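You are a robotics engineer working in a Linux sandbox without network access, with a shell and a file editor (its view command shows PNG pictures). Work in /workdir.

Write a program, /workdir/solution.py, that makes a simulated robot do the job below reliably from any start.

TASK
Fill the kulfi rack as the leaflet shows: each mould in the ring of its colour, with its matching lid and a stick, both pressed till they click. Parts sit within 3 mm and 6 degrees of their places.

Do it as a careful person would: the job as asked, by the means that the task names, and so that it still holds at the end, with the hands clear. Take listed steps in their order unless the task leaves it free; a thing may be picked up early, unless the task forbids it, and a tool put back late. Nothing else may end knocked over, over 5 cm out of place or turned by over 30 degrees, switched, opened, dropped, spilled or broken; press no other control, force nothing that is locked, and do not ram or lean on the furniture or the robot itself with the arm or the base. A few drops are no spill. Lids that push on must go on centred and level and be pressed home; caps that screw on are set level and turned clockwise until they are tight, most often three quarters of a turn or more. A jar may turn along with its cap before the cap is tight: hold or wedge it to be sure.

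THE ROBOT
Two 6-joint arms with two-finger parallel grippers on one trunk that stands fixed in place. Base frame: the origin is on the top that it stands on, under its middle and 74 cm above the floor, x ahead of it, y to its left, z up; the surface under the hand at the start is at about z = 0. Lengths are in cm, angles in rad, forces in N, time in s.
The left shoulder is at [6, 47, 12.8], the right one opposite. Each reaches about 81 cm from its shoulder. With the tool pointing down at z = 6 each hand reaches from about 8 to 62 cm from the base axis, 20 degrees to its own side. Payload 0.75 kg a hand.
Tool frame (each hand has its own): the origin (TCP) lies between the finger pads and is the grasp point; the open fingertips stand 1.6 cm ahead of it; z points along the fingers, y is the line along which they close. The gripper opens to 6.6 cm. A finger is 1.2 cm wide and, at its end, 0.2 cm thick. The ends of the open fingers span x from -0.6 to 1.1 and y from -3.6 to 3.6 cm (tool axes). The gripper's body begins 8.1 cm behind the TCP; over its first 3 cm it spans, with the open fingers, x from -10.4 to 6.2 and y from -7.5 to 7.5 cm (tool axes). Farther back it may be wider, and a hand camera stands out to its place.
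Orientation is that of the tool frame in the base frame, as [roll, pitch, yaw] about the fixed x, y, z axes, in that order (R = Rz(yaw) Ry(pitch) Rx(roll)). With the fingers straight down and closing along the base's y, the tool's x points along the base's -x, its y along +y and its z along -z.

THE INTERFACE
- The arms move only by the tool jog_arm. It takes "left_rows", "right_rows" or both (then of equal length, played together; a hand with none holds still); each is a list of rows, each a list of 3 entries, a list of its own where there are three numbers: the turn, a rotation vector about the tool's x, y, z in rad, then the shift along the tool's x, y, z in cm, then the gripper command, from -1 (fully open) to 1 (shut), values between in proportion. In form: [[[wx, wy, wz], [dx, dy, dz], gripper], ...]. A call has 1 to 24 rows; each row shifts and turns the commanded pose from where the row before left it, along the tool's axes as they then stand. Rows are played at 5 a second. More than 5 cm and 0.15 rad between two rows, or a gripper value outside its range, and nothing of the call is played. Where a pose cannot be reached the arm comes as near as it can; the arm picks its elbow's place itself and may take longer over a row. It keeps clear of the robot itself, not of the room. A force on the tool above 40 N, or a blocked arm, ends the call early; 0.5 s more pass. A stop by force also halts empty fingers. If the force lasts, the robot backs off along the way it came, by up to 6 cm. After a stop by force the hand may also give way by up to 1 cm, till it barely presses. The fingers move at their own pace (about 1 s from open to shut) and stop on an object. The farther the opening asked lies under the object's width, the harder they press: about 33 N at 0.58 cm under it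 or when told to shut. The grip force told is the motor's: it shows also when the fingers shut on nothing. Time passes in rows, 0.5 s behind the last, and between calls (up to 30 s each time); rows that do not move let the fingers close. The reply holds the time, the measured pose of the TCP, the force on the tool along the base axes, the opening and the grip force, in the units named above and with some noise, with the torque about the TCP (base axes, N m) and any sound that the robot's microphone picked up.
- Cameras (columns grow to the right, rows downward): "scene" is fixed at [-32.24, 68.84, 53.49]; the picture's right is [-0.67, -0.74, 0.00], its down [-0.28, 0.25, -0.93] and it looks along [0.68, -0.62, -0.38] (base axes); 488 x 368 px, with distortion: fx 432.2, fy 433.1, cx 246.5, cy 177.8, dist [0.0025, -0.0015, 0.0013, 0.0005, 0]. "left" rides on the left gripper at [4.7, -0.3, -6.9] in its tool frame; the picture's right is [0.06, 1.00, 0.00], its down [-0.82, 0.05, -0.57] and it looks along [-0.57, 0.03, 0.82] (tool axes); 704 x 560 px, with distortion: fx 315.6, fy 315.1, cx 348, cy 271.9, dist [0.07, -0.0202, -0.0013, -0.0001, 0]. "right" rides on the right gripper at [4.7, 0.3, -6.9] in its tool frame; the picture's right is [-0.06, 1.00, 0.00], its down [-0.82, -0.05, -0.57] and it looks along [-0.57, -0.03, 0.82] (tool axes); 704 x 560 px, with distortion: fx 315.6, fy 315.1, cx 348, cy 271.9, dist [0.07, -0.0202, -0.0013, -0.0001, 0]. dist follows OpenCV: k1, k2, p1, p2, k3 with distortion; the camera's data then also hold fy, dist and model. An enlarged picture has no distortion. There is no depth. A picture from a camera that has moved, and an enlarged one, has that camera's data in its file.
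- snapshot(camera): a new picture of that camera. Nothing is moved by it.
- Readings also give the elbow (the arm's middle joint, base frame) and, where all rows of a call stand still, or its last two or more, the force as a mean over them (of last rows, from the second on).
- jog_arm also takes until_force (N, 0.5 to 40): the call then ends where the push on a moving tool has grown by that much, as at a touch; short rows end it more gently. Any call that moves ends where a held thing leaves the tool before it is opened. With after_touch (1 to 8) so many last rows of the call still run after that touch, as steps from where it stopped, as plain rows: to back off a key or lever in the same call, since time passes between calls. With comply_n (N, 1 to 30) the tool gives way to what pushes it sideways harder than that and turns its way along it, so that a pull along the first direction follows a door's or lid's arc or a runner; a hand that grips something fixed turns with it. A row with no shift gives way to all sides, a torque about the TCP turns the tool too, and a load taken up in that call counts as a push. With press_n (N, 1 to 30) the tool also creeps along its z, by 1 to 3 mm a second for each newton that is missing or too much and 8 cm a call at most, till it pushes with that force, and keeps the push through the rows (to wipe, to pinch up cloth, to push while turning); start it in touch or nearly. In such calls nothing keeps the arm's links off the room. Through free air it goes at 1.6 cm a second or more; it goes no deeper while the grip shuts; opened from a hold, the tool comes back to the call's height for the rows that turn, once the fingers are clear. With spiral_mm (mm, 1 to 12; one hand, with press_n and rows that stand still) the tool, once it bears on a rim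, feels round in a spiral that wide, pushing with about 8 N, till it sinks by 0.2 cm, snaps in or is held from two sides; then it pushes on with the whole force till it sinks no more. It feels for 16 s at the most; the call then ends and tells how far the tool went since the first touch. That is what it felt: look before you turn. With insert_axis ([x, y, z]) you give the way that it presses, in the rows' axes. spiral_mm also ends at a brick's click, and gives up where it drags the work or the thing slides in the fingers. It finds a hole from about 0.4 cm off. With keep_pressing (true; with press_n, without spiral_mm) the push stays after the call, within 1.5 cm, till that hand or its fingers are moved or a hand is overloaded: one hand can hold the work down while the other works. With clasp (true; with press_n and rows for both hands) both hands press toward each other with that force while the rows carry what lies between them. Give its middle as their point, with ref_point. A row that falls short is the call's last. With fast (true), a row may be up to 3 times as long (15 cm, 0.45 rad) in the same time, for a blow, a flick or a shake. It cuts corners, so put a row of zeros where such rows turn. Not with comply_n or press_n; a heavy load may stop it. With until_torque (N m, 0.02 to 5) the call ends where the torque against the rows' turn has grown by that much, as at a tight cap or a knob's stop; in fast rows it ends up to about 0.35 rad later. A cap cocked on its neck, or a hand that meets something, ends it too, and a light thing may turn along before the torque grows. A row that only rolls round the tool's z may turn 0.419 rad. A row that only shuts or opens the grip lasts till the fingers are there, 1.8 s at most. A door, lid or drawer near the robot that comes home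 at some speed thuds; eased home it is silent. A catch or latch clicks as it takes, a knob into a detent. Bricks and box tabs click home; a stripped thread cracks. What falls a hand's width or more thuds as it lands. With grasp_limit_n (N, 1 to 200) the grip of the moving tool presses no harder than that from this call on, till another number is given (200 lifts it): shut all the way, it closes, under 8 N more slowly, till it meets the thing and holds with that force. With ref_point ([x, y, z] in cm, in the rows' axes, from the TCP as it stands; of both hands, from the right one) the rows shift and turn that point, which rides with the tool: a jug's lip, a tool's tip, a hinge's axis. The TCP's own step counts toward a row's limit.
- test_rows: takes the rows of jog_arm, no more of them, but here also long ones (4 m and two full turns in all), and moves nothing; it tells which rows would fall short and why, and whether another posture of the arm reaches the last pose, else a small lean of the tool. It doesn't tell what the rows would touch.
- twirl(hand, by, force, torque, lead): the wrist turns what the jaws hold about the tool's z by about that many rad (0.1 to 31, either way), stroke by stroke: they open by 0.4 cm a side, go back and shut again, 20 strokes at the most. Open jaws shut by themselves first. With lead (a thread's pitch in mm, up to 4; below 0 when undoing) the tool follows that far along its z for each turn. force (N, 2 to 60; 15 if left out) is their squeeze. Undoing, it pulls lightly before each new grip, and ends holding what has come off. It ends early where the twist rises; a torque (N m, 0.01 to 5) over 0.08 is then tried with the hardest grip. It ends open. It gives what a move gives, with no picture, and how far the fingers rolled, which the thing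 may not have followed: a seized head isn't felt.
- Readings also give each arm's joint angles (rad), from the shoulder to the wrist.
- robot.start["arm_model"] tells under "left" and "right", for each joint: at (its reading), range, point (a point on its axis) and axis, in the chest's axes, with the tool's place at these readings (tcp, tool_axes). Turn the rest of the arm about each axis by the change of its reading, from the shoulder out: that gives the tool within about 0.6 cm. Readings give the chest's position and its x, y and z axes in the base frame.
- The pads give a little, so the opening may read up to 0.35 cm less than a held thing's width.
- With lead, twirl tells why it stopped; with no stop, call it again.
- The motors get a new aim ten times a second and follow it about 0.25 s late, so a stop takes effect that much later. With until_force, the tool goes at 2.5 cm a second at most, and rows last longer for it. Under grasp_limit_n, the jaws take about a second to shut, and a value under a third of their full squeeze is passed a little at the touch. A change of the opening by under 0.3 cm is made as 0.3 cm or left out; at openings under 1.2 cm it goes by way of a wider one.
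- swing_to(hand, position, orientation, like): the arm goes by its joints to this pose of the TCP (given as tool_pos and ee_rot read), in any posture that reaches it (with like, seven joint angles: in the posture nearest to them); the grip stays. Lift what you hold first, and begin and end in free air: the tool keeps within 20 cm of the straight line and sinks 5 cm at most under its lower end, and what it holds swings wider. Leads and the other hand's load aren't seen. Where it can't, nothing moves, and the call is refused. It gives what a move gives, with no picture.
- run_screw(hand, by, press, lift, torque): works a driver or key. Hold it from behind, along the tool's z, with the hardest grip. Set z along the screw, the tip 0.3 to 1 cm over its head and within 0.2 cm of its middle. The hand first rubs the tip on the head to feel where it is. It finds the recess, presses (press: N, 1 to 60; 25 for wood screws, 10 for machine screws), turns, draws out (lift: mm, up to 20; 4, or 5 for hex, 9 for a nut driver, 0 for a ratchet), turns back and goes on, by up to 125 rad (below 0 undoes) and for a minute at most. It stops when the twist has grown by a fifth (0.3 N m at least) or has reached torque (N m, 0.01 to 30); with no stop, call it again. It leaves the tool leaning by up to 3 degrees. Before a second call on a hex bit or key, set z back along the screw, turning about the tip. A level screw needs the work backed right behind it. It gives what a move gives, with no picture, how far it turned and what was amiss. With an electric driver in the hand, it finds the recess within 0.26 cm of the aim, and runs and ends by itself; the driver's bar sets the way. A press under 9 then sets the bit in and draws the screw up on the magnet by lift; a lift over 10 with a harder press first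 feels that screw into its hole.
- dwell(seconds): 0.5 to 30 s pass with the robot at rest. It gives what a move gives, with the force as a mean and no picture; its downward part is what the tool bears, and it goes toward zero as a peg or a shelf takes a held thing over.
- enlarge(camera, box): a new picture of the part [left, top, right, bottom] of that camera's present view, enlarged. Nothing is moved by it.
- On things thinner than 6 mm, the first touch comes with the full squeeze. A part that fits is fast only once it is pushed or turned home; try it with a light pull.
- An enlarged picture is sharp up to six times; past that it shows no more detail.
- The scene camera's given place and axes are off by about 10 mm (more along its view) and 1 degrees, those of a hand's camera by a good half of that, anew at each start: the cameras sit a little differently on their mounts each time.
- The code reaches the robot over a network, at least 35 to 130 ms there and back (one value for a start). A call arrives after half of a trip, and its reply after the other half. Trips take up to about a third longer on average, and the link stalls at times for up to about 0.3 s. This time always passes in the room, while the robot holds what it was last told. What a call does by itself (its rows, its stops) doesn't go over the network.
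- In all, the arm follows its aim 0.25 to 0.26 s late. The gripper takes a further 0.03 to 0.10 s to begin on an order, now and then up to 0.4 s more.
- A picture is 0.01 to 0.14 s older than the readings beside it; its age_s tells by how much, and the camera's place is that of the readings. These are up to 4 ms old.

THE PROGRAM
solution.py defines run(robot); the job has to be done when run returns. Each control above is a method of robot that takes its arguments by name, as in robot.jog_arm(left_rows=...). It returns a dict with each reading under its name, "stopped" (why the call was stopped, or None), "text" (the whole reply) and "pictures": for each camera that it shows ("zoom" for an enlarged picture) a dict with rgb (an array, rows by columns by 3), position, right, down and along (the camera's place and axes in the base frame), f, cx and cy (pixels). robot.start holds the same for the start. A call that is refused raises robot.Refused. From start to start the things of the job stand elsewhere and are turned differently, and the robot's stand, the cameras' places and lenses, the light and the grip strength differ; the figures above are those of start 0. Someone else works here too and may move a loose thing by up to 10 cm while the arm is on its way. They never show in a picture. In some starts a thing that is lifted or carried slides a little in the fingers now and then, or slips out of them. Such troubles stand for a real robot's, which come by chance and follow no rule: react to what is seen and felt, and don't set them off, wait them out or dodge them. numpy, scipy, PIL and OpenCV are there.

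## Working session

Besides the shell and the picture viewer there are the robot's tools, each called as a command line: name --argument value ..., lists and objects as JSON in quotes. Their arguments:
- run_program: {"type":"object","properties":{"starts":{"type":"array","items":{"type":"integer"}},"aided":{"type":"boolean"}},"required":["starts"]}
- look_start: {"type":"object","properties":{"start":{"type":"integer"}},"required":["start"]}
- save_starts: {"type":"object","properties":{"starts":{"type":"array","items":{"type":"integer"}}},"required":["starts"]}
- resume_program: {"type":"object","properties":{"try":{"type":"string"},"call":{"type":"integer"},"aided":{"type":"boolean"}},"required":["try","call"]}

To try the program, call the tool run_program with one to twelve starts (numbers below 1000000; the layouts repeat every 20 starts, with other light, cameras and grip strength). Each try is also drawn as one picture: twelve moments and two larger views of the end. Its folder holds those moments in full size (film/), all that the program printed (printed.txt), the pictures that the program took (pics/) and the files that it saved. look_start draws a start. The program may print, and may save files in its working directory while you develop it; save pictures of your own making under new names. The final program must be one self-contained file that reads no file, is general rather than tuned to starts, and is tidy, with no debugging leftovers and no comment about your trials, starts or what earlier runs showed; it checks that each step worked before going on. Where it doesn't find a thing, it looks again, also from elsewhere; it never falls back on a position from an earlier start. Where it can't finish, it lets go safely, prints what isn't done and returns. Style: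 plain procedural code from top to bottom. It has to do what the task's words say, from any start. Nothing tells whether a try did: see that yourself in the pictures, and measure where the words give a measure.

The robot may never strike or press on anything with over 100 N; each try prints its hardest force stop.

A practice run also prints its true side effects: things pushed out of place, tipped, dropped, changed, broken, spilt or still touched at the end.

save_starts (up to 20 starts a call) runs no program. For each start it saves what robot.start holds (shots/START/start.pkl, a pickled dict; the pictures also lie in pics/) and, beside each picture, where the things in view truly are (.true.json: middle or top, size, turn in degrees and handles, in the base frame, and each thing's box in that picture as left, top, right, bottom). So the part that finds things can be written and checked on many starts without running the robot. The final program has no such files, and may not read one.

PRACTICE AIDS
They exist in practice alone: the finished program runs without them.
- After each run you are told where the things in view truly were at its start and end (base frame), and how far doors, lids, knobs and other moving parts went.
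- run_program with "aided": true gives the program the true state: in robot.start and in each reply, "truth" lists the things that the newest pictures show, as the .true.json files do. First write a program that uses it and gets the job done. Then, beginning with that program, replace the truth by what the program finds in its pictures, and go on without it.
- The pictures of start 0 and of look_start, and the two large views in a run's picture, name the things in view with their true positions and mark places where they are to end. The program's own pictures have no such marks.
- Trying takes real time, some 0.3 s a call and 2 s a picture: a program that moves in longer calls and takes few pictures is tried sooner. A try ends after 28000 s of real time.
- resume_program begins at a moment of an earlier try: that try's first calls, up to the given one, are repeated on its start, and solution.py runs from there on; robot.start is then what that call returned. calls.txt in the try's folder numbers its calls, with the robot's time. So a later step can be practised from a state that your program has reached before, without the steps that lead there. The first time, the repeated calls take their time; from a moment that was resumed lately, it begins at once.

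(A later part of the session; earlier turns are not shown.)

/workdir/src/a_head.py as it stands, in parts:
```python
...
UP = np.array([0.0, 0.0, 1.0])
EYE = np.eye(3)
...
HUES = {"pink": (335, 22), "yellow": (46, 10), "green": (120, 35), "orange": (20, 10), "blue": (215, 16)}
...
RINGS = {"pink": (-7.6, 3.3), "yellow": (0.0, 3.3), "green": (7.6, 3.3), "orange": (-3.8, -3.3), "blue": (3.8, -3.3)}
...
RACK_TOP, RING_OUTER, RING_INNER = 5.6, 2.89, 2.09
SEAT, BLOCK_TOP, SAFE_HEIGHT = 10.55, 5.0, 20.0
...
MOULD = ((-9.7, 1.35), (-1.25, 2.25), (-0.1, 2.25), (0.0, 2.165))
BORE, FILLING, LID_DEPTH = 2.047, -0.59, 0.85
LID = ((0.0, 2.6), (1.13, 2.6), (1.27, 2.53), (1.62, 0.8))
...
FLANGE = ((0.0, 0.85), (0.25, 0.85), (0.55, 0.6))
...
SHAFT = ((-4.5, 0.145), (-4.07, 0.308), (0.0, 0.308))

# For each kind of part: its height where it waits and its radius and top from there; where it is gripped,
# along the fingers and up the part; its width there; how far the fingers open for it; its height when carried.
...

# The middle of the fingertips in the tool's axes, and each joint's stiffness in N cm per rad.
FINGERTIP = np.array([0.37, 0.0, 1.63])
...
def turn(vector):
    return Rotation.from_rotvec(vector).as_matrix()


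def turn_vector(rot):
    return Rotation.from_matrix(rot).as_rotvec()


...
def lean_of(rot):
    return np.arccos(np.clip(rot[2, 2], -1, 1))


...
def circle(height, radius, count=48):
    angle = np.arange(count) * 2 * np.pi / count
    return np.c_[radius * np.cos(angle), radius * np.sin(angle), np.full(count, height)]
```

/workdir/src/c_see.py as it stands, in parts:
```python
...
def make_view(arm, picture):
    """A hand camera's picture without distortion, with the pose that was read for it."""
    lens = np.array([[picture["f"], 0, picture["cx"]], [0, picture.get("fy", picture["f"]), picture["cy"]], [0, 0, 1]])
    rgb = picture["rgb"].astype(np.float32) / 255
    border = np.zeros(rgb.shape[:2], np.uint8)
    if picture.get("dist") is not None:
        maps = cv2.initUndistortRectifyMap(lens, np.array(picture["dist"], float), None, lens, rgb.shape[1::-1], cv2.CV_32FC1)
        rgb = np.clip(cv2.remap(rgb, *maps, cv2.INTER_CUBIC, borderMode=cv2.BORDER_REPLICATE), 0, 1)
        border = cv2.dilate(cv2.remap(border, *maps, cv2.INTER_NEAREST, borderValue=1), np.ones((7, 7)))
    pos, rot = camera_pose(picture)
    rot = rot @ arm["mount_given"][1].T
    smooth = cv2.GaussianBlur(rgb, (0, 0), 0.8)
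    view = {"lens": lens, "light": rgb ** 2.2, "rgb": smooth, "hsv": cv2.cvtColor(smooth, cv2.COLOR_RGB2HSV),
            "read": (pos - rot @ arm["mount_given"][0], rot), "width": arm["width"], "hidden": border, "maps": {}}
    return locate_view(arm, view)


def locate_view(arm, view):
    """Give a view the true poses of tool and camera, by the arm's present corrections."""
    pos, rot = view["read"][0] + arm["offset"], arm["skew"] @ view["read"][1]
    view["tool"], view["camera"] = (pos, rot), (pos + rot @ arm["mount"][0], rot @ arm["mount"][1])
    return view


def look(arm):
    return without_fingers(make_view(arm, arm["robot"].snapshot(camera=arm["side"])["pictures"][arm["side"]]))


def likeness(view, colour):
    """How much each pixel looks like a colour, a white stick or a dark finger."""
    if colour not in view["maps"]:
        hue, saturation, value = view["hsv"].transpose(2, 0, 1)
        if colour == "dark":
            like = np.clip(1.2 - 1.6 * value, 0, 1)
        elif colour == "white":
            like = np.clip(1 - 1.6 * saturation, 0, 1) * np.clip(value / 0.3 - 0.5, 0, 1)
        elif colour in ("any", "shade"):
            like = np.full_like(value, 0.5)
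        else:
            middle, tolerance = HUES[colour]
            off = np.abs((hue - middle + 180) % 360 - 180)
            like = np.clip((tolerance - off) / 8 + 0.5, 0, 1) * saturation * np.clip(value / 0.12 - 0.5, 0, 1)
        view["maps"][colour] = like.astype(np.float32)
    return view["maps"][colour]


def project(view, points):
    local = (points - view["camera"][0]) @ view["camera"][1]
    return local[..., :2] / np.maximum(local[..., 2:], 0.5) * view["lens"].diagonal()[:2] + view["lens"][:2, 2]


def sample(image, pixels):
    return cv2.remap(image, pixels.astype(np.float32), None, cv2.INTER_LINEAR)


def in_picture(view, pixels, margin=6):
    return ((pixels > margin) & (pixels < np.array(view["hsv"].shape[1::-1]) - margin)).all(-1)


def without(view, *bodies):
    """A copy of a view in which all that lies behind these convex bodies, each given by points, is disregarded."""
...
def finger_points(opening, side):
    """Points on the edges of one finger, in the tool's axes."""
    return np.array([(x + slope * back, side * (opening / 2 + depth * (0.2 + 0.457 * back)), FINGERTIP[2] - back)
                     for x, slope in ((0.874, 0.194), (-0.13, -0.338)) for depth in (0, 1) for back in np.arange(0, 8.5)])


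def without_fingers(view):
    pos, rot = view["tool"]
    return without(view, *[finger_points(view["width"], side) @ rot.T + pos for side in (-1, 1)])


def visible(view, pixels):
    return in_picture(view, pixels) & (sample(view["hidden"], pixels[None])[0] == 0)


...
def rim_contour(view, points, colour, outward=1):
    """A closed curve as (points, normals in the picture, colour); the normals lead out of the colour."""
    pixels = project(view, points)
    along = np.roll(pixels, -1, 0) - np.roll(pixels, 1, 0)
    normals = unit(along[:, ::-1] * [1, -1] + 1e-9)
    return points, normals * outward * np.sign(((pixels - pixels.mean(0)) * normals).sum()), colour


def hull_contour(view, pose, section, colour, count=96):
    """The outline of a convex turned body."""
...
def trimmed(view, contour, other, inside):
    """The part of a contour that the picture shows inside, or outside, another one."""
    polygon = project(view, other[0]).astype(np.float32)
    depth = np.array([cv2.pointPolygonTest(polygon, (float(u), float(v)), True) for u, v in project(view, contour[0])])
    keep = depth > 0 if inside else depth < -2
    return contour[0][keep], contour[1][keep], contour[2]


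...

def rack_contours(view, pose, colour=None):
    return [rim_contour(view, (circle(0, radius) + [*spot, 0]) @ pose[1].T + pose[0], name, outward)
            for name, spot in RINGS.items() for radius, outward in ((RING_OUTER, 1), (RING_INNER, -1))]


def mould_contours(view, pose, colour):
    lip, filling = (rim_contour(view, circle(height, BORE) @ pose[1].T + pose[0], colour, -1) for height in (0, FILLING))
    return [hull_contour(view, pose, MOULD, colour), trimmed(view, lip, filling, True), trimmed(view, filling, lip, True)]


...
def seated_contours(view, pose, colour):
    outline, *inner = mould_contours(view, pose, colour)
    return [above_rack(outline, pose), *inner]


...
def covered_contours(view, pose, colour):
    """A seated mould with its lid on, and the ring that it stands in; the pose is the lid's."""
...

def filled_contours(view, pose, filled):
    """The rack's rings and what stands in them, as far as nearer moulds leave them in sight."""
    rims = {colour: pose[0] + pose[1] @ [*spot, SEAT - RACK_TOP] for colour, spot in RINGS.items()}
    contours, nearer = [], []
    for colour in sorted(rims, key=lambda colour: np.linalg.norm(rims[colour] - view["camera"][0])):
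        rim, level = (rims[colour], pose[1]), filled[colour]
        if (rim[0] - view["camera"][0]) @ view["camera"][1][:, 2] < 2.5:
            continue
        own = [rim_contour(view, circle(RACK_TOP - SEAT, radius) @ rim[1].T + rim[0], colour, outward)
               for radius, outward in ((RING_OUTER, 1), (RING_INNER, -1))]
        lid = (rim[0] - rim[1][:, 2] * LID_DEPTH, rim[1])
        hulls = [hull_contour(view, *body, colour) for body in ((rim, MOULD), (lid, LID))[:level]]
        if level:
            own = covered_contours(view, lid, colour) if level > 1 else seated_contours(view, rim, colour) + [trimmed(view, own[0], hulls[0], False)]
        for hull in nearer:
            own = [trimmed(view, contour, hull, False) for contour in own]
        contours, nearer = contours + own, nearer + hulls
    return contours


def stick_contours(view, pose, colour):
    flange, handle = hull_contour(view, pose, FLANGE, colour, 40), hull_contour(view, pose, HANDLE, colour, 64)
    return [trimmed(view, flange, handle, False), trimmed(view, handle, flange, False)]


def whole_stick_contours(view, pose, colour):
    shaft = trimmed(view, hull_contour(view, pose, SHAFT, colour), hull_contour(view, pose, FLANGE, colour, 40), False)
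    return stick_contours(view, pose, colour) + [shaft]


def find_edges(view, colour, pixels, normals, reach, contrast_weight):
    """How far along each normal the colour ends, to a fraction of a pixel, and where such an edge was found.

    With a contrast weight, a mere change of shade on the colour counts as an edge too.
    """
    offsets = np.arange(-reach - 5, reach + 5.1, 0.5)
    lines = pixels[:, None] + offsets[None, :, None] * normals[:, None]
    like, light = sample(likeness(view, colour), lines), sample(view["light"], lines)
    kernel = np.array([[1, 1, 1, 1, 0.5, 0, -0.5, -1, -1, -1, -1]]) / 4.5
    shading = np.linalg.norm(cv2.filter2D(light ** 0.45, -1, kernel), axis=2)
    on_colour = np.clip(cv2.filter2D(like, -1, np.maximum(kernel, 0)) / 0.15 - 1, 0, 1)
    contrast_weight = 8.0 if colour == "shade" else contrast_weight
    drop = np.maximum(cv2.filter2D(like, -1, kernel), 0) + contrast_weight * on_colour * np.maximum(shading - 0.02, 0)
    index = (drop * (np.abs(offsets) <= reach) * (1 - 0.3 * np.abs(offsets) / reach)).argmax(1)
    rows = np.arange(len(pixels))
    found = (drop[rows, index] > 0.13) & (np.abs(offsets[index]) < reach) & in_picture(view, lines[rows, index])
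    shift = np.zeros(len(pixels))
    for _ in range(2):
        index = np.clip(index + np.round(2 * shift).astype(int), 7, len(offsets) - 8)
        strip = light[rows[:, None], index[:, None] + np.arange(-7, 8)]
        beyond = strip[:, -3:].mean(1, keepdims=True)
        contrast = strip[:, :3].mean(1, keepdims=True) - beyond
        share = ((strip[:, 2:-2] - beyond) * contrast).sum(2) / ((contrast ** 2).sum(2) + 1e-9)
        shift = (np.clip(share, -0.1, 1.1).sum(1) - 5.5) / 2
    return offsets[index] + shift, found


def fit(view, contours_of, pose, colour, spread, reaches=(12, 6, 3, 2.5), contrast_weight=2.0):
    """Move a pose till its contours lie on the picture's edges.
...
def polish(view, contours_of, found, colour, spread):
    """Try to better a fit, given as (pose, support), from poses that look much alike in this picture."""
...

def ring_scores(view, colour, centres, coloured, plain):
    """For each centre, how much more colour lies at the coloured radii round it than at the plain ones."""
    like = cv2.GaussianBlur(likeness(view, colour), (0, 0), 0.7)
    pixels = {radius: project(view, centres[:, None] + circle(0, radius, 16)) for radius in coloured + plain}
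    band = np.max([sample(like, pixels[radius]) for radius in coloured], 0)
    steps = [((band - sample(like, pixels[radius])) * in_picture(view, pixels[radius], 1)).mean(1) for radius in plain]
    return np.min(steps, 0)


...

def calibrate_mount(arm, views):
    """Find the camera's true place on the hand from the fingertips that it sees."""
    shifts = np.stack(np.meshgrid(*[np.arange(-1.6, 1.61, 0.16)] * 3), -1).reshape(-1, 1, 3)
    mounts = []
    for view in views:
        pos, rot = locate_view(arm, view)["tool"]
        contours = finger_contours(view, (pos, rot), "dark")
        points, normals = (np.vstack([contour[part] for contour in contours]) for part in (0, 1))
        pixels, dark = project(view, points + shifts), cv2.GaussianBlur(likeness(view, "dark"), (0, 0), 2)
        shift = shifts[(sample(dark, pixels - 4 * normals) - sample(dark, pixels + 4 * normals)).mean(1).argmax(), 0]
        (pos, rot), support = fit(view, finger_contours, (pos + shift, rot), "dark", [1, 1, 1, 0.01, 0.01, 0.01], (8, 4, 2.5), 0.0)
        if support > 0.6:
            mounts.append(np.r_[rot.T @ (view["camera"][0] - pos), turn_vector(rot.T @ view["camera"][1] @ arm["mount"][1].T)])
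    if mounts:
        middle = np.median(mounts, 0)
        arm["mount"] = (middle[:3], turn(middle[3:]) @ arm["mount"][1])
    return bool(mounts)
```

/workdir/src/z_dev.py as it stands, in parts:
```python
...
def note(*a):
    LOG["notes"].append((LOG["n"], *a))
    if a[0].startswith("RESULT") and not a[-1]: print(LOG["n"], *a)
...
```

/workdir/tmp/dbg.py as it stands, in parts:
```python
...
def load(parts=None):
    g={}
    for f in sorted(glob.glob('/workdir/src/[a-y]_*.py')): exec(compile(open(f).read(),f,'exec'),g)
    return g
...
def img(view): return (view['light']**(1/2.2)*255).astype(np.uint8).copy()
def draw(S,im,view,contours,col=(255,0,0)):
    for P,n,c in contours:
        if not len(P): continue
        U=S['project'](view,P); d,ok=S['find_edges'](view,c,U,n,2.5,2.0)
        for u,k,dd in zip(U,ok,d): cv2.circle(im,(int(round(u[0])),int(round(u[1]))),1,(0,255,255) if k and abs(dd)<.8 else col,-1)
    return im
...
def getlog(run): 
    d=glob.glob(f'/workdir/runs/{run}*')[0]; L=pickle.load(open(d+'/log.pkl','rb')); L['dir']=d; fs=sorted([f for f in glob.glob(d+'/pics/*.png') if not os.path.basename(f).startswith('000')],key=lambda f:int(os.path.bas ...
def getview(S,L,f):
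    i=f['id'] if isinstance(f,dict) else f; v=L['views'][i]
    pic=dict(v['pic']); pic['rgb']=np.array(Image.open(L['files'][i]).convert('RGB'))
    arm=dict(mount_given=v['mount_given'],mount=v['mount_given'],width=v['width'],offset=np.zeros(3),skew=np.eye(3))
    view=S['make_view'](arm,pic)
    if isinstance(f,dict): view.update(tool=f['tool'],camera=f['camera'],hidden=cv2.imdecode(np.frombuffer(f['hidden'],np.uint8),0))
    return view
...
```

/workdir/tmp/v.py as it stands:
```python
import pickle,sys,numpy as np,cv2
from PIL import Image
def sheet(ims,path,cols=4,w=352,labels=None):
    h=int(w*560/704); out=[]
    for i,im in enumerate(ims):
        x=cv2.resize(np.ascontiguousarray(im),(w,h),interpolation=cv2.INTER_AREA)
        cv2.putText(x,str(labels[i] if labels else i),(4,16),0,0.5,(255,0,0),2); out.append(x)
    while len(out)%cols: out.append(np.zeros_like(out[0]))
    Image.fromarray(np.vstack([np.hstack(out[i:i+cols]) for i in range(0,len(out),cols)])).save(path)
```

```bash
cd /workdir; cp -r src tmp/src_v2; python3 - <<'E'
import re
p='/workdir/src/c_see.py'; s=open(p).read()
def sub(a,b):
    global s
    assert s.count(a)==1,(s.count(a),a); s=s.replace(a,b)
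def between(a,b,new):
    global s
    i=s.index(a); j=s.index(b,i) if b else len(s); s=s[:i]+new+s[j:]
sub('''"width": arm["width"], "hidden": border, "maps": {}}''','''"width": arm["width"], "border": border, "maps": {}}''')
between('def locate_view','def likeness','''def locate_view(arm, view):
    """A view with the true poses of tool and camera, by the arm's present corrections, and with the fingers disregarded."""
    pos, rot = view["read"][0] + arm["offset"], arm["skew"] @ view["read"][1]
    view = {**view, "tool": (pos, rot), "camera": (pos + rot @ arm["mount"][0], rot @ arm["mount"][1]), "hidden": view["border"]}
    return without(view, *[finger_points(view["width"], side) @ rot.T + pos for side in (-1, 1)])


def look(arm):
    return make_view(arm, arm["robot"].snapshot(camera=arm["side"])["pictures"][arm["side"]])


''')
between('def without_fingers','def visible','')
sub('''    return in_picture(view, pixels) & (sample(view["hidden"], pixels[None])[0] == 0)''','''    return in_picture(view, pixels) & (sample(view["hidden"], pixels.reshape(len(pixels), -1, 2)) == 0).reshape(pixels.shape[:-1])''')
between('def rack_contours','def mould_contours','''def ring_contours(view, pose, colour):
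    return [rim_contour(view, circle(0, radius) @ pose[1].T + pose[0], colour, outward) for radius, outward in ((RING_OUTER, 1), (RING_INNER, -1))]


''')
between('def filled_contours','def stick_contours','''def rack_contours(view, pose, levels):
    """The rack's rings and what stands in them, as far as nearer moulds leave them in sight."""
    centres = {colour: pose[0] + pose[1] @ [*spot, 0] for colour, spot in RINGS.items()}
    contours, nearer, (camera, facing), rot = [], [], view["camera"], pose[1]
    for colour in sorted(centres, key=lambda colour: np.linalg.norm(centres[colour] - camera)):
        rim, lid = ((centres[colour] + rot[:, 2] * (PARTS[kind]["seat"] - RACK_TOP), rot) for kind in ("mould", "lid"))
        if (rim[0] - camera) @ facing[:, 2] < 2.5:
            continue
        own = ring_contours(view, (centres[colour], rot), colour)
        hulls = [hull_contour(view, *body, colour) for body in ((rim, MOULD), (lid, LID))[:levels[colour]]]
        if len(hulls) == 1:
            own = seated_contours(view, rim, colour) + [trimmed(view, own[0], hulls[0], False)]
        elif len(hulls) == 2:
            own = covered_contours(view, lid, colour)
        for hull in nearer:
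            own = [trimmed(view, contour, hull, False) for contour in own]
        contours, nearer = contours + own, nearer + hulls
    return contours


''')
between('def whole_stick_contours','def find_edges','''def whole_stick_contours(view, pose, colour):
    """A stick with its shaft. The tip tells how the stick leans, so it has many points."""
    points, normals, _ = hull_contour(view, pose, SHAFT, colour, 320)
    keep = ((points - pose[0]) @ pose[1][:, 2] < SHAFT[1][0]) | (np.arange(len(points)) % 4 == 0)
    shaft = trimmed(view, (points[keep], normals[keep], colour), hull_contour(view, pose, FLANGE, colour, 40), False)
    return stick_contours(view, pose, colour) + [shaft]


''')
between('def ring_scores','def calibrate_mount','''def shift_scores(view, contours, shifts):
    """How well contours lie on the edges of their colours, for each of these shifts."""
    total, count = np.zeros(len(shifts)), 1
    for points, normals, colour in contours:
        if len(points) and colour != "shade":
            pixels, normals = project(view, points[::2] + shifts[:, None]), normals[::2]
            gap = max(2.0, 0.14 * view["lens"][0, 0] / np.linalg.norm(points.mean(0) - view["camera"][0]))
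            inside, outside = pixels - gap * normals, pixels + (gap + 1) * normals
            like = sample(likeness(view, colour), inside)
            contrast = np.minimum(np.linalg.norm(sample(view["rgb"], inside) - sample(view["rgb"], outside), axis=-1) / 0.15, 1)
            steps = like - sample(likeness(view, colour), outside) + (colour != "white") * np.minimum(like, 0.45) * contrast
            total, count = total + (steps * visible(view, pixels)).sum(1), count + len(normals)
    return total / count


def grid_round(centre, span, step):
    offsets = np.arange(-span, span + step / 2, step)
    x, y = np.meshgrid(offsets, offsets, indexing="ij")
    return centre + np.c_[x.ravel(), y.ravel(), np.zeros(x.size)]


def outline_map(view, contours_of, colour, near, span):
    """A square grid of places, 2 mm apart, round a spot, and how well an upright outline shows at each."""
    tiles, shifts = 2 * int(np.ceil(span / 3 - 0.5)) + 1, grid_round(np.zeros(3), 1.4, 0.2)
    scores = [shift_scores(view, contours_of(view, (middle, EYE), colour), shifts) if in_picture(view, project(view, middle), -40)
              else np.zeros(len(shifts)) for middle in grid_round(near, 1.5 * (tiles - 1), 3.0)]
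    scores = np.reshape(scores, (tiles, tiles, 15, 15)).transpose(0, 2, 1, 3).reshape(15 * tiles, -1)
    return grid_round(near, 1.5 * tiles - 0.1, 0.2), scores.astype(np.float32)


def search_parts(view, contours_of, colour, near, span, count=3):
    """Upright parts of one shape and colour round a place and at its height, as (pose, support), the best first."""
    places, scores = outline_map(view, contours_of, colour, near, span)
    scores, found = scores.ravel() * (np.abs(places - near).max(1) < span), []
    for _ in range(count):
        if scores.max() > 0.06:
            place = places[scores.argmax()]
            scores[np.linalg.norm(places - place, axis=1) < (2.0 if colour in HUES else 0.7)] = 0
            pose, support = fit(view, contours_of, (place, EYE), colour, [1, 1, 0.5, 0.04, 0.04, 1e-4], (8, 5, 3, 2.5), 2.0 * (colour != "white"))
            if support > 0.25 and abs(pose[0][2] - near[2]) < 1.5:
                found.append((pose, support))
    return sorted(found, key=lambda item: -item[1])


def search_rack(view, levels, near, span):
    """The rack's pose round a place, however it is turned, from its rings and what stands in them; or None."""
    maps, best = {}, (0, None)
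    for colour in RINGS:
        contours_of, height = ((ring_contours, RACK_TOP), (seated_contours, SEAT), (covered_contours, SEAT - LID_DEPTH))[min(levels[colour], 2)]
        places, scores = outline_map(view, contours_of, colour, np.array([near[0], near[1], height]), span + 8)
        maps[colour] = scores + cv2.dilate(scores, np.ones((7, 7)))
    for heading in np.radians(np.arange(0, 360, 3)):
        rot = turn(UP * heading)
        total = sum(np.roll(maps[colour], -np.round((rot @ [*spot, 0])[:2] / 0.2).astype(int), (0, 1)) for colour, spot in RINGS.items())
        if total.max() > best[0]:
            best = (total.max(), (np.array([*places[total.argmax(), :2], RACK_TOP]), rot))
    if best[1] is None:
        return None
    pose, support = fit(view, rack_contours, best[1], levels, [2, 2, 1.5, 0.1, 0.1, 0.1], (12, 10, 6, 3, 2.5), 1.0 * any(levels.values()))
    return pose if support > 0.3 and lean_of(pose[1]) < 0.2 and abs(pose[0][2] - RACK_TOP) < 3.5 else None


''')
sub('''        pos, rot = locate_view(arm, view)["tool"]
''','''        view = {**locate_view(arm, view), "hidden": view["border"]}
        pos, rot = view["tool"]
''')
sub("if support > 0.6:\n            mounts","if support > 0.5:\n            mounts")
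open(p,'w').write(s)

p='/workdir/src/a_head.py'; s=open(p).read()
between('# For each kind of part','# The middle of the fingertips','''# For each kind of part: its level in the rack; its height where it waits, when carried and when at home; its radius and its top;
# where it is gripped, along the fingers and up the part; its width there and how far the fingers open for it;
# the places (back, up) over its seat that it is brought to after each look; the heights by which it is then lowered;
# and the height below which it must have come to be let go.
PARTS = {
    "mould": {"level": 1, "rest": 10.1, "carry": 23.3, "seat": SEAT, "radius": 2.25, "top": 0.0,
              "pad": 0.6, "grip": -0.6, "width": 4.5, "open": 6.6,
              "stations": ((0, 12.5), (0, 6.8), (0, 3.0), (0, 1.0)), "descent": (0.4, 0.0, -0.2), "sunk": 0.7},
    "lid": {"level": 2, "rest": 0.4, "carry": 14.5, "seat": SEAT - LID_DEPTH, "radius": 2.6, "top": 1.9,
            "pad": 1.2, "grip": 0.85, "width": 5.2, "open": 6.6,
            "stations": ((3, 4.0), (0, 2.8), (0, 1.8)), "descent": (1.3, 0.9, 0.5, 0.1, -0.2), "sunk": 0.45},
    "stick": {"level": 3, "rest": 5.0, "carry": 21.0, "seat": SEAT - LID_DEPTH + LID[-1][0], "radius": 0.85, "top": 4.5,
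              "pad": 0.9, "grip": 1.8, "width": 1.2, "open": 3.6,
              "stations": ((3, 6.0), (0, 5.6), (0, 5.3)), "descent": (4.8, 4.3, 3.7, 2.8, 1.8, 0.9, 0.4), "sunk": 1.5},
}

''')
open(p,'w').write(s)
E
mkdir -p tmp/hold; mv src/d_plan.py src/e_survey.py src/f_steps.py tmp/hold/
cat > tmp/b1.py <<'E'
# benchmark: mount calibration and rack search on calibrate views
import sys; sys.path.insert(0,'/workdir/tmp')
from dbg import *
S=load(); globals().update(S)
for d in sorted(glob.glob('/workdir/runs/01[89]*')):
    run=os.path.basename(d); L=getlog(run); n,arms,sc=pickle.loads(L['marks']['surveyed']); out=[]
    for a in arms:
        fs=[f for f in L['fits'] if f['what']=='rack_contours' and L['views'][f['id']]['side']==a['side']]
        a=dict(a,skew=np.eye(3),offset=np.zeros(3),mount=a['mount_given']); vs=[getview(S,L,f['id']) for f in fs]
        sup=[]; f0=S['fit']
        def spy(*x): r=f0(*x); sup.append(r[1]); return r
        S['fit']=spy; calibrate_mount(a,vs[:1]); m1=a['mount'][0]; calibrate_mount(a,vs[1:]); t0=time.time()
        R=[search_rack(locate_view(a,v),dict.fromkeys(RINGS,0),(32,6),16 if i==0 else 14) for i,v in enumerate(vs[:2])]; S['fit']=f0
        out.append(f"{a['mount'][0]-a['mount_given'][0]} d{np.linalg.norm(m1-a['mount'][0]):.2f} "+' '.join(f'{x*100:.0f}' for x in sup)+' '+' '.join('NONE' if r is None else f"{np.linalg.norm(r[0]-f['pose'][0]):.1f}" for r,f in zip(R,fs))+f' {(time.time()-t0)/2:.1f}s')
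    print(run[9:],' | '.join(out))
E
python3 tmp/b1.py 2>&1 | cut -c1-220 | head -30
```

```text
0 [-0.11 -0.25 -0.37] d0.02 93 92 88 99 71 88 0.1 0.1 1.3s | [ 0.16  0.18 -0.27] d0.02 97 97 97 100 84 86 0.3 0.3 1.4s
1 [-1.07  0.29  0.44] d0.02 100 97 88 94 87 90 0.1 0.1 1.2s | [-0.78  0.07  0.78] d0.02 100 96 96 97 91 85 0.1 0.1 1.4s
14 [-0.21 -0.55 -0.4 ] d0.02 96 99 78 94 88 85 0.0 0.0 1.4s | [ 0.53  0.29 -0.9 ] d0.01 100 94 97 94 89 84 0.1 0.1 1.4s
9 [-0.64  0.41  1.2 ] d0.02 100 89 96 97 96 88 1.5 1.5 1.3s | [ 0.89  0.34 -0.64] d0.02 100 88 97 96 85 82 0.2 0.2 1.4s
102 [-0.15  0.96  0.35] d0.03 100 93 94 94 88 88 0.1 0.1 1.4s | [ 0.25  0.28 -0.01] d0.02 100 100 96 97 89 86 0.1 0.1 1.3s
103 [ 0.39 -0.38 -0.02] d0.02 99 93 97 100 87 87 0.0 0.0 1.3s | [-0.62  0.59  0.47] d0.02 99 94 100 99 86 79 0.1 0.1 1.4s
104 [-0.01  0.14 -0.16] d0.02 100 97 97 97 88 86 0.1 0.1 1.3s | [ 0.72 -0.25  0.13] d0.02 93 99 99 100 84 85 0.9 0.1 1.3s
105 [ 0.43 -0.37  0.23] d0.03 100 97 93 100 92 86 0.1 0.1 1.4s | [ 0.46 -0.15 -0.69] d0.02 99 94 90 97 90 84 0.1 0.1 1.4s
106 [-0.12  0.03  0.24] d0.03 99 99 97 96 87 84 0.3 0.3 1.3s | [ 0.25 -0.35 -0.1 ] d0.04 100 99 100 100 86 84 0.3 0.2 1.3s
107 [ 0.6  -0.33 -0.64] d0.00 96 97 99 100 89 88 0.6 0.0 1.4s | [-0.01 -0.35  0.25] d0.01 100 100 99 100 86 81 0.1 0.1 1.3s
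110 [-0.35 -0.09  0.59] d0.03 100 100 89 97 90 85 0.2 0.1 1.3s | [-0.18 -0.53 -0.01] d0.03 94 99 100 100 89 82 0.1 0.1 1.4s
112 [-0.09  0.3  -0.17] d0.01 96 99 96 96 86 86 0.1 0.0 1.4s | [-0.08 -0.18 -0.05] d0.02 100 99 97 97 88 85 0.2 0.2 1.4s
113 [-0.31  0.76  0.75] d0.03 97 99 99 99 92 88 0.1 0.1 1.4s | [0.47 0.1  0.16] d0.01 100 96 99 100 89 85 0.6 0.6 1.5s
115 [-0.26  0.8  -0.46] d0.02 96 94 99 100 90 84 0.0 0.0 1.4s | [ 0.6  -0.36  0.58] d0.02 100 100 99 97 95 89 0.2 0.2 1.4s
116 [ 0.11 -0.15 -0.04] d0.03 99 99 97 99 86 85 0.1 0.2 1.4s | [-0.35  0.56  1.3 ] d0.01 94 94 99 100 92 87 1.5 1.5 1.4s
119 [-0.14  0.88 -0.  ] d0.02 96 86 100 96 86 83 0.1 0.0 1.4s | [ 0.04 -0.22  0.68] d0.02 99 99 100 100 82 80 0.6 0.6 1.3s
```

```bash
cd /workdir; cat > src/c_spot.py <<'E'

def ring_place(scene, colour, height=RACK_TOP):
    pos, rot = scene["rack"]
    return pos + rot @ [*RINGS[colour], height - RACK_TOP]


def held_pose(tool, hold):
    """A held part's pose, from the tool's pose and the part's pose in the tool's axes."""
    return tool[0] + tool[1] @ hold[0], tool[1] @ hold[1]


def hold_of(tool, part):
    return tool[1].T @ (part[0] - tool[0]), tool[1].T @ part[1]


def better(found, trial):
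    """Of two fits, each (pose, support), the first one unless the second is clearly better."""
    return trial if trial[1] > found[1] + 0.04 else found


def spot_part(view, contours_of, colour, place, span):
    """A standing part near where it was last seen, as (pose, support)."""
    spread = [0.5, 0.5, 0.5, 0.04, 0.04, 1e-4]
    found = [fit(view, contours_of, (place, EYE), colour, spread, (8, 5, 3, 2.5))]
    found += [item for height in (0, -0.6, 0.6) for item in search_parts(view, contours_of, colour, place + UP * height, span)]
    return polish(view, contours_of, max(found, key=lambda item: item[1]), colour, spread)


def spot_held(view, contours_of, colour, hold):
    """The held part's pose in the tool's axes, sought round the last one, as it may have slid or tipped; or None."""
    (pos, rot), spread = held_pose(view["tool"], hold), [0.5, 0.5, 0.5, 0.05, 0.05, 0.05]
    found = fit(view, contours_of, (pos, rot), colour, spread, (5, 3, 2.5))
    for tilt in (0.05, -0.05, 0.1, -0.1, 0.16, -0.16) if colour == "any" else ():
        found = better(found, fit(view, contours_of, (pos, turn(view["tool"][1][:, 1] * tilt) @ rot), colour, spread, (6, 3, 2.5)))
    for shift, tilt in ((0, 0), (-0.4, 0), (0.4, 0), (0, 0.15), (0, -0.15), (-0.9, 0)):
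        if found[1] < 0.6:
            guess = (pos + UP * shift, turn(view["tool"][1][:, 1] * tilt) @ rot)
            found = better(found, fit(view, contours_of, guess, colour, spread, (24, 12, 6, 3, 2.5)))
    return hold_of(view["tool"], found[0]) if found[1] > 0.35 else None


def spot_rack(view, scene, close):
    """Correct the rack's pose by this picture, only slightly if it is a close one; tells whether the rack was seen."""
    (pos, rot), levels = scene["rack"], scene["levels"]
    spread = [0.2, 0.2, 0.3, 0.01, 0.01, 0.01] if close else [0.7, 0.7, 0.7, 0.04, 0.04, 0.04]
    found = fit(view, rack_contours, (pos, rot), levels, spread, (12, 6, 3, 2.5), 1.0)
    for height in (0, -0.7, 0.7):
        if found[1] < 0.5:
            shifts = grid_round(UP * height, 1.2 if close else 2.6, 0.2)
            shift = shifts[shift_scores(view, rack_contours(view, (pos, rot), levels), shifts).argmax()]
            found = better(found, fit(view, rack_contours, (pos + shift, rot), levels, spread, (20, 12, 6, 3, 2.5), 1.0))
    note("rack", found[1])
    if found[1] > 0.28:
        scene["rack"] = found[0]
    return found[1] > 0.28
E
cat > tmp/b2.py <<'E'
import sys; sys.path.insert(0,'/workdir/tmp')
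from dbg import *
import collections
S=load(); last=[]; S['note']=lambda *a:last.append(a); globals().update(S); rng=np.random.default_rng(0)
res=collections.defaultdict(list); t0=time.time()
for run in sys.argv[1:]:
    L=getlog(run); W={n:[x.split(':')[0] for x in w] for n,_,_,_,w in L['calls']}; st=[x for x in L['notes'] if x[1]=='station']
    for f in L['fits']:
        if f['what']!='filled_contours': continue
        close=f['spread'][0]<0.5
        if 'put_in' in W[f['id']]: x=min([x for x in st if x[0]>f['id']],key=lambda x:x[0]); key=(x[2],x[4]); col=x[3]
        else: key=(W[f['id']][2],int(close)); col='yellow'
        v=getview(S,L,f); out=[]
        for amp in (0,0.6 if close else 1.7,7):
            a=rng.uniform(0,6.3); p=(f['pose'][0]+[amp*np.cos(a),amp*np.sin(a),min(amp,1.7)*rng.uniform(-.3,.3)],turn(UP*(0 if close or not amp else rng.uniform(-.05,.05)))@f['pose'][1])
            sc={'rack':p,'levels':f['colour']}; spot_rack(v,sc,close); out.append((last[-1][1],ring_place(sc,col,10.5)))
        res[key].append((f['support'],out[0][0],out[1][0],out[2][0],np.linalg.norm(out[0][1]-out[1][1]),run[9:],f['id']))
for k,v in sorted(res.items()):
    A=np.array([x[:5] for x in v]); q=lambda i,ps:np.quantile(A[:,i],ps)
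    print(k,len(v),'same',q(1,[0,.1,.5]),'pert',q(2,[0,.1,.5]),'moved',q(3,[.5,.9,1]),'err',q(4,[.5,.9,1]),[(x[5],x[6],round(x[2],2),round(x[4],1)) for x in v if x[2]<0.28 or x[4]>0.6][:4])
print(time.time()-t0)
E
(python3 tmp/b2.py 019_start110 019_start119 019_start112 > tmp/o1.txt 2>&1 &  python3 tmp/b2.py 019_start103 019_start107 019_start115 > tmp/o2.txt 2>&1; wait); cat tmp/o1.txt tmp/o2.txt | sed 's/np.float64//g' | cut -c1-230 | head -40
```

```text
('do_lid_presses', 0) 15 same [0.24 0.27 0.55] pert [0.25 0.26 0.49] moved [0.07 0.08 0.09] err [0.   1.74 1.81] [('110', 396, (0.25), (1.8)), ('110', 410, (0.26), (1.8)), ('110', 460, (0.26), (1.7))]
('do_lid_presses', 1) 15 same [0.12 0.24 0.51] pert [0.1  0.19 0.52] moved [0.04 0.06 0.12] err [0.01 0.6  0.62] [('110', 398, (0.1), (0.6)), ('110', 412, (0.18), (0.6)), ('110', 447, (0.2), (0.6)), ('110', 464, (0.24), (0.4))]
('do_stick_presses', 0) 15 same [0.26 0.27 0.47] pert [0.26 0.27 0.34] moved [0.08 0.11 0.12] err [0.   1.66 1.85] [('110', 677, (0.26), (1.7)), ('110', 717, (0.27), (1.9)), ('110', 732, (0.26), (1.6))]
('lid', 0) 14 same [0.2  0.27 0.39] pert [0.19 0.22 0.35] moved [0.07 0.13 0.18] err [0.03 1.73 1.93] [('110', 230, (0.23), (1.4)), ('110', 343, (0.26), (1.4)), ('119', 417, (0.19), (1.7)), ('112', 333, (0.26), (1.9))]
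('lid', 1) 14 same [0.2  0.23 0.38] pert [0.2  0.25 0.39] moved [0.01 0.06 0.07] err [0.01 0.6  0.61] [('110', 268, (0.27), (0.6)), ('110', 345, (0.25), (0.6)), ('110', 380, (0.2), (0.6)), ('119', 419, (0.26), (0.6))]
('lid', 2) 14 same [0.2  0.26 0.4 ] pert [0.13 0.26 0.4 ] moved [0.03 0.08 0.14] err [0.02 0.46 0.61] [('110', 349, (0.13), (0.6)), ('110', 382, (0.22), (0.6))]
('mould', 0) 14 same [0.22 0.39 0.58] pert [0.22 0.39 0.58] moved [0.05 0.08 0.09] err [0.06 0.23 1.76] [('110', 99, (0.22), (1.8))]
('mould', 1) 14 same [0.3  0.55 0.7 ] pert [0.3  0.55 0.7 ] moved [0.   0.06 0.08] err [0.01 0.04 0.22] []
('mould', 2) 14 same [0.55 0.56 0.68] pert [0.55 0.56 0.68] moved [0.   0.02 0.05] err [0.   0.01 0.13] []
('mould', 3) 14 same [0.48 0.49 0.61] pert [0.48 0.49 0.59] moved [0.   0.04 0.05] err [0.   0.03 0.05] []
('stick', 0) 14 same [0.18 0.22 0.39] pert [0.16 0.23 0.39] moved [0.1  0.14 0.15] err [0.01 1.63 1.75] [('110', 494, (0.23), (1.4)), ('110', 569, (0.24), (1.6)), ('110', 605, (0.27), (1.5)), ('110', 637, (0.24), (1.8))]
('stick', 1) 14 same [0.08 0.19 0.41] pert [0.09 0.13 0.4 ] moved [0.07 0.08 0.11] err [0.01 0.61 0.62] [('110', 496, (0.09), (0.6)), ('110', 639, (0.23), (0.6)), ('119', 558, (0.09), (0.6)), ('112', 483, (0.26), (0.6))]
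('stick', 2) 14 same [0.01 0.07 0.33] pert [0.01 0.07 0.33] moved [0.07 0.09 0.12] err [0.03 0.61 0.62] [('110', 500, (0.06), (0.6)), ('110', 643, (0.24), (0.6)), ('119', 562, (0.01), (0.6)), ('119', 596, (0.26), (0.6))]
150.20629048347473
('do_lid_presses', 0) 15 same [0.54 0.57 0.59] pert [0.54 0.57 0.59] moved [0.06 0.1  0.11] err [0.   0.   0.01] []
('do_lid_presses', 1) 15 same [0.35 0.45 0.56] pert [0.36 0.45 0.56] moved [0.06 0.09 0.13] err [0.01 0.09 0.1 ] []
('do_stick_presses', 0) 15 same [0.47 0.48 0.55] pert [0.47 0.48 0.55] moved [0.07 0.11 0.14] err [0.   0.01 0.01] []
('lid', 0) 15 same [0.18 0.34 0.49] pert [0.18 0.32 0.49] moved [0.07 0.12 0.15] err [0.   0.14 1.57] [('115', 344, (0.18), (1.6))]
('lid', 1) 15 same [0.27 0.37 0.49] pert [0.28 0.38 0.48] moved [0.05 0.07 0.12] err [0.01 0.06 0.6 ] []
('lid', 2) 15 same [0.26 0.33 0.45] pert [0.27 0.33 0.43] moved [0.03 0.08 0.09] err [0.01 0.05 0.61] [('103', 380, (0.27), (0.6))]
('mould', 0) 15 same [0.39 0.44 0.64] pert [0.4  0.44 0.64] moved [0.07 0.1  0.1 ] err [0.01 0.04 0.43] []
('mould', 1) 15 same [0.23 0.6  0.75] pert [0.23 0.61 0.76] moved [0.   0.03 0.05] err [0.01 0.19 0.62] [('115', 56, (0.23), (0.6))]
('mould', 2) 15 same [0.42 0.58 0.7 ] pert [0.43 0.58 0.7 ] moved [0.   0.04 0.06] err [0.   0.01 0.02] []
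('mould', 3) 15 same [0.44 0.48 0.64] pert [0.43 0.48 0.64] moved [0.01 0.04 0.05] err [0.01 0.02 0.13] []
('stick', 0) 15 same [0.16 0.33 0.58] pert [0.17 0.32 0.58] moved [0.09 0.13 0.25] err [0.   0.02 1.99] [('103', 641, (0.17), (2.0))]
('stick', 1) 15 same [0.02 0.3  0.52] pert [0.03 0.3  0.51] moved [0.07 0.11 0.13] err [0.01 0.38 0.61] [('103', 499, (0.03), (0.6)), ('107', 493, (0.26), (0.6))]
('stick', 2) 15 same [0.06 0.21 0.49] pert [0.04 0.21 0.49] moved [0.06 0.1  0.11] err [0.01 0.39 0.61] [('103', 502, (0.04), (0.6)), ('103', 536, (0.14), (0.6))]
138.58083963394165
```

```bash
cd /workdir; cat > tmp/b3.py <<'E'
import sys; sys.path.insert(0,'/workdir/tmp')
from dbg import *
S=load(); last=[]; S['note']=lambda *a:last.append(a); globals().update(S); ims=[]; labs=[]; f0=S['fit']; tr=[]
def spy(*x): r=f0(*x); tr.append(r); return r
S['fit']=spy
for a in sys.argv[1:]:
    run,i=a.split(':'); L=getlog('019_start'+run); f=[f for f in L['fits'] if f['id']==int(i) and f['what']=='filled_contours'][0]
    v=getview(S,L,f); im=img(v); sc={'rack':f['start'],'levels':f['colour']}; tr.clear(); spot_rack(v,sc,f['spread'][0]<.5); p,s=max(tr,key=lambda r:r[1])
    print(a,f['colour'],[round(r[1],2) for r in tr],p[0]-f['start'][0],np.degrees(turn_vector(p[1]@f['start'][1].T)))
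    for P,n,c in rack_contours(v,p,f['colour']):
        if len(P): k=visible(v,project(v,P)); draw(S,im,v,[(P[k],n[k],c)])
    im[v['hidden']>0]//=2; ims.append(im[:380]); labs.append(f"{a} {s:.2f}")
sheet(ims,'/workdir/tmp/a.png',cols=3,w=640,labels=labs)
E
python3 tmp/b3.py 115:344 103:641 115:56 112:333 119:417 110:99 | sed 's/np.float64//g' | cut -c1-220
```

```text
115:344 {'pink': 1, 'yellow': 2, 'green': 2, 'orange': 2, 'blue': 2} [(0.42), (0.42), (0.37), (0.42)] [-0.16 -0.24 -0.04] [-1.37 -0.16  1.03]
103:641 {'pink': 3, 'yellow': 3, 'green': 2, 'orange': 3, 'blue': 3} [(0.16), (0.16), (0.13), (0.16)] [ 0.03 -0.03  0.17] [ 0.28  0.01 -0.38]
115:56 {'pink': 0, 'yellow': 0, 'green': 0, 'orange': 0, 'blue': 0} [(0.22), (0.23), (0.23), (0.16)] [-0.12 -0.06 -0.05] [0.02 0.01 0.03]
112:333 {'pink': 2, 'yellow': 2, 'green': 2, 'orange': 1, 'blue': 1} [(0.31), (0.3), (0.29), (0.29)] [-0.01 -0.09 -0.45] [-0.66  0.42 -0.19]
119:417 {'pink': 2, 'yellow': 1, 'green': 2, 'orange': 1, 'blue': 2} [(0.33), (0.2), (0.21), (0.26)] [ 0.28 -0.09  0.16] [-0.84 -1.83  0.23]
110:99 {'pink': 1, 'yellow': 0, 'green': 0, 'orange': 0, 'blue': 0} [(0.22), (0.22), (0.22), (0.22)] [-0.13  0.17 -0.08] [0.05 0.13 0.58]
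```

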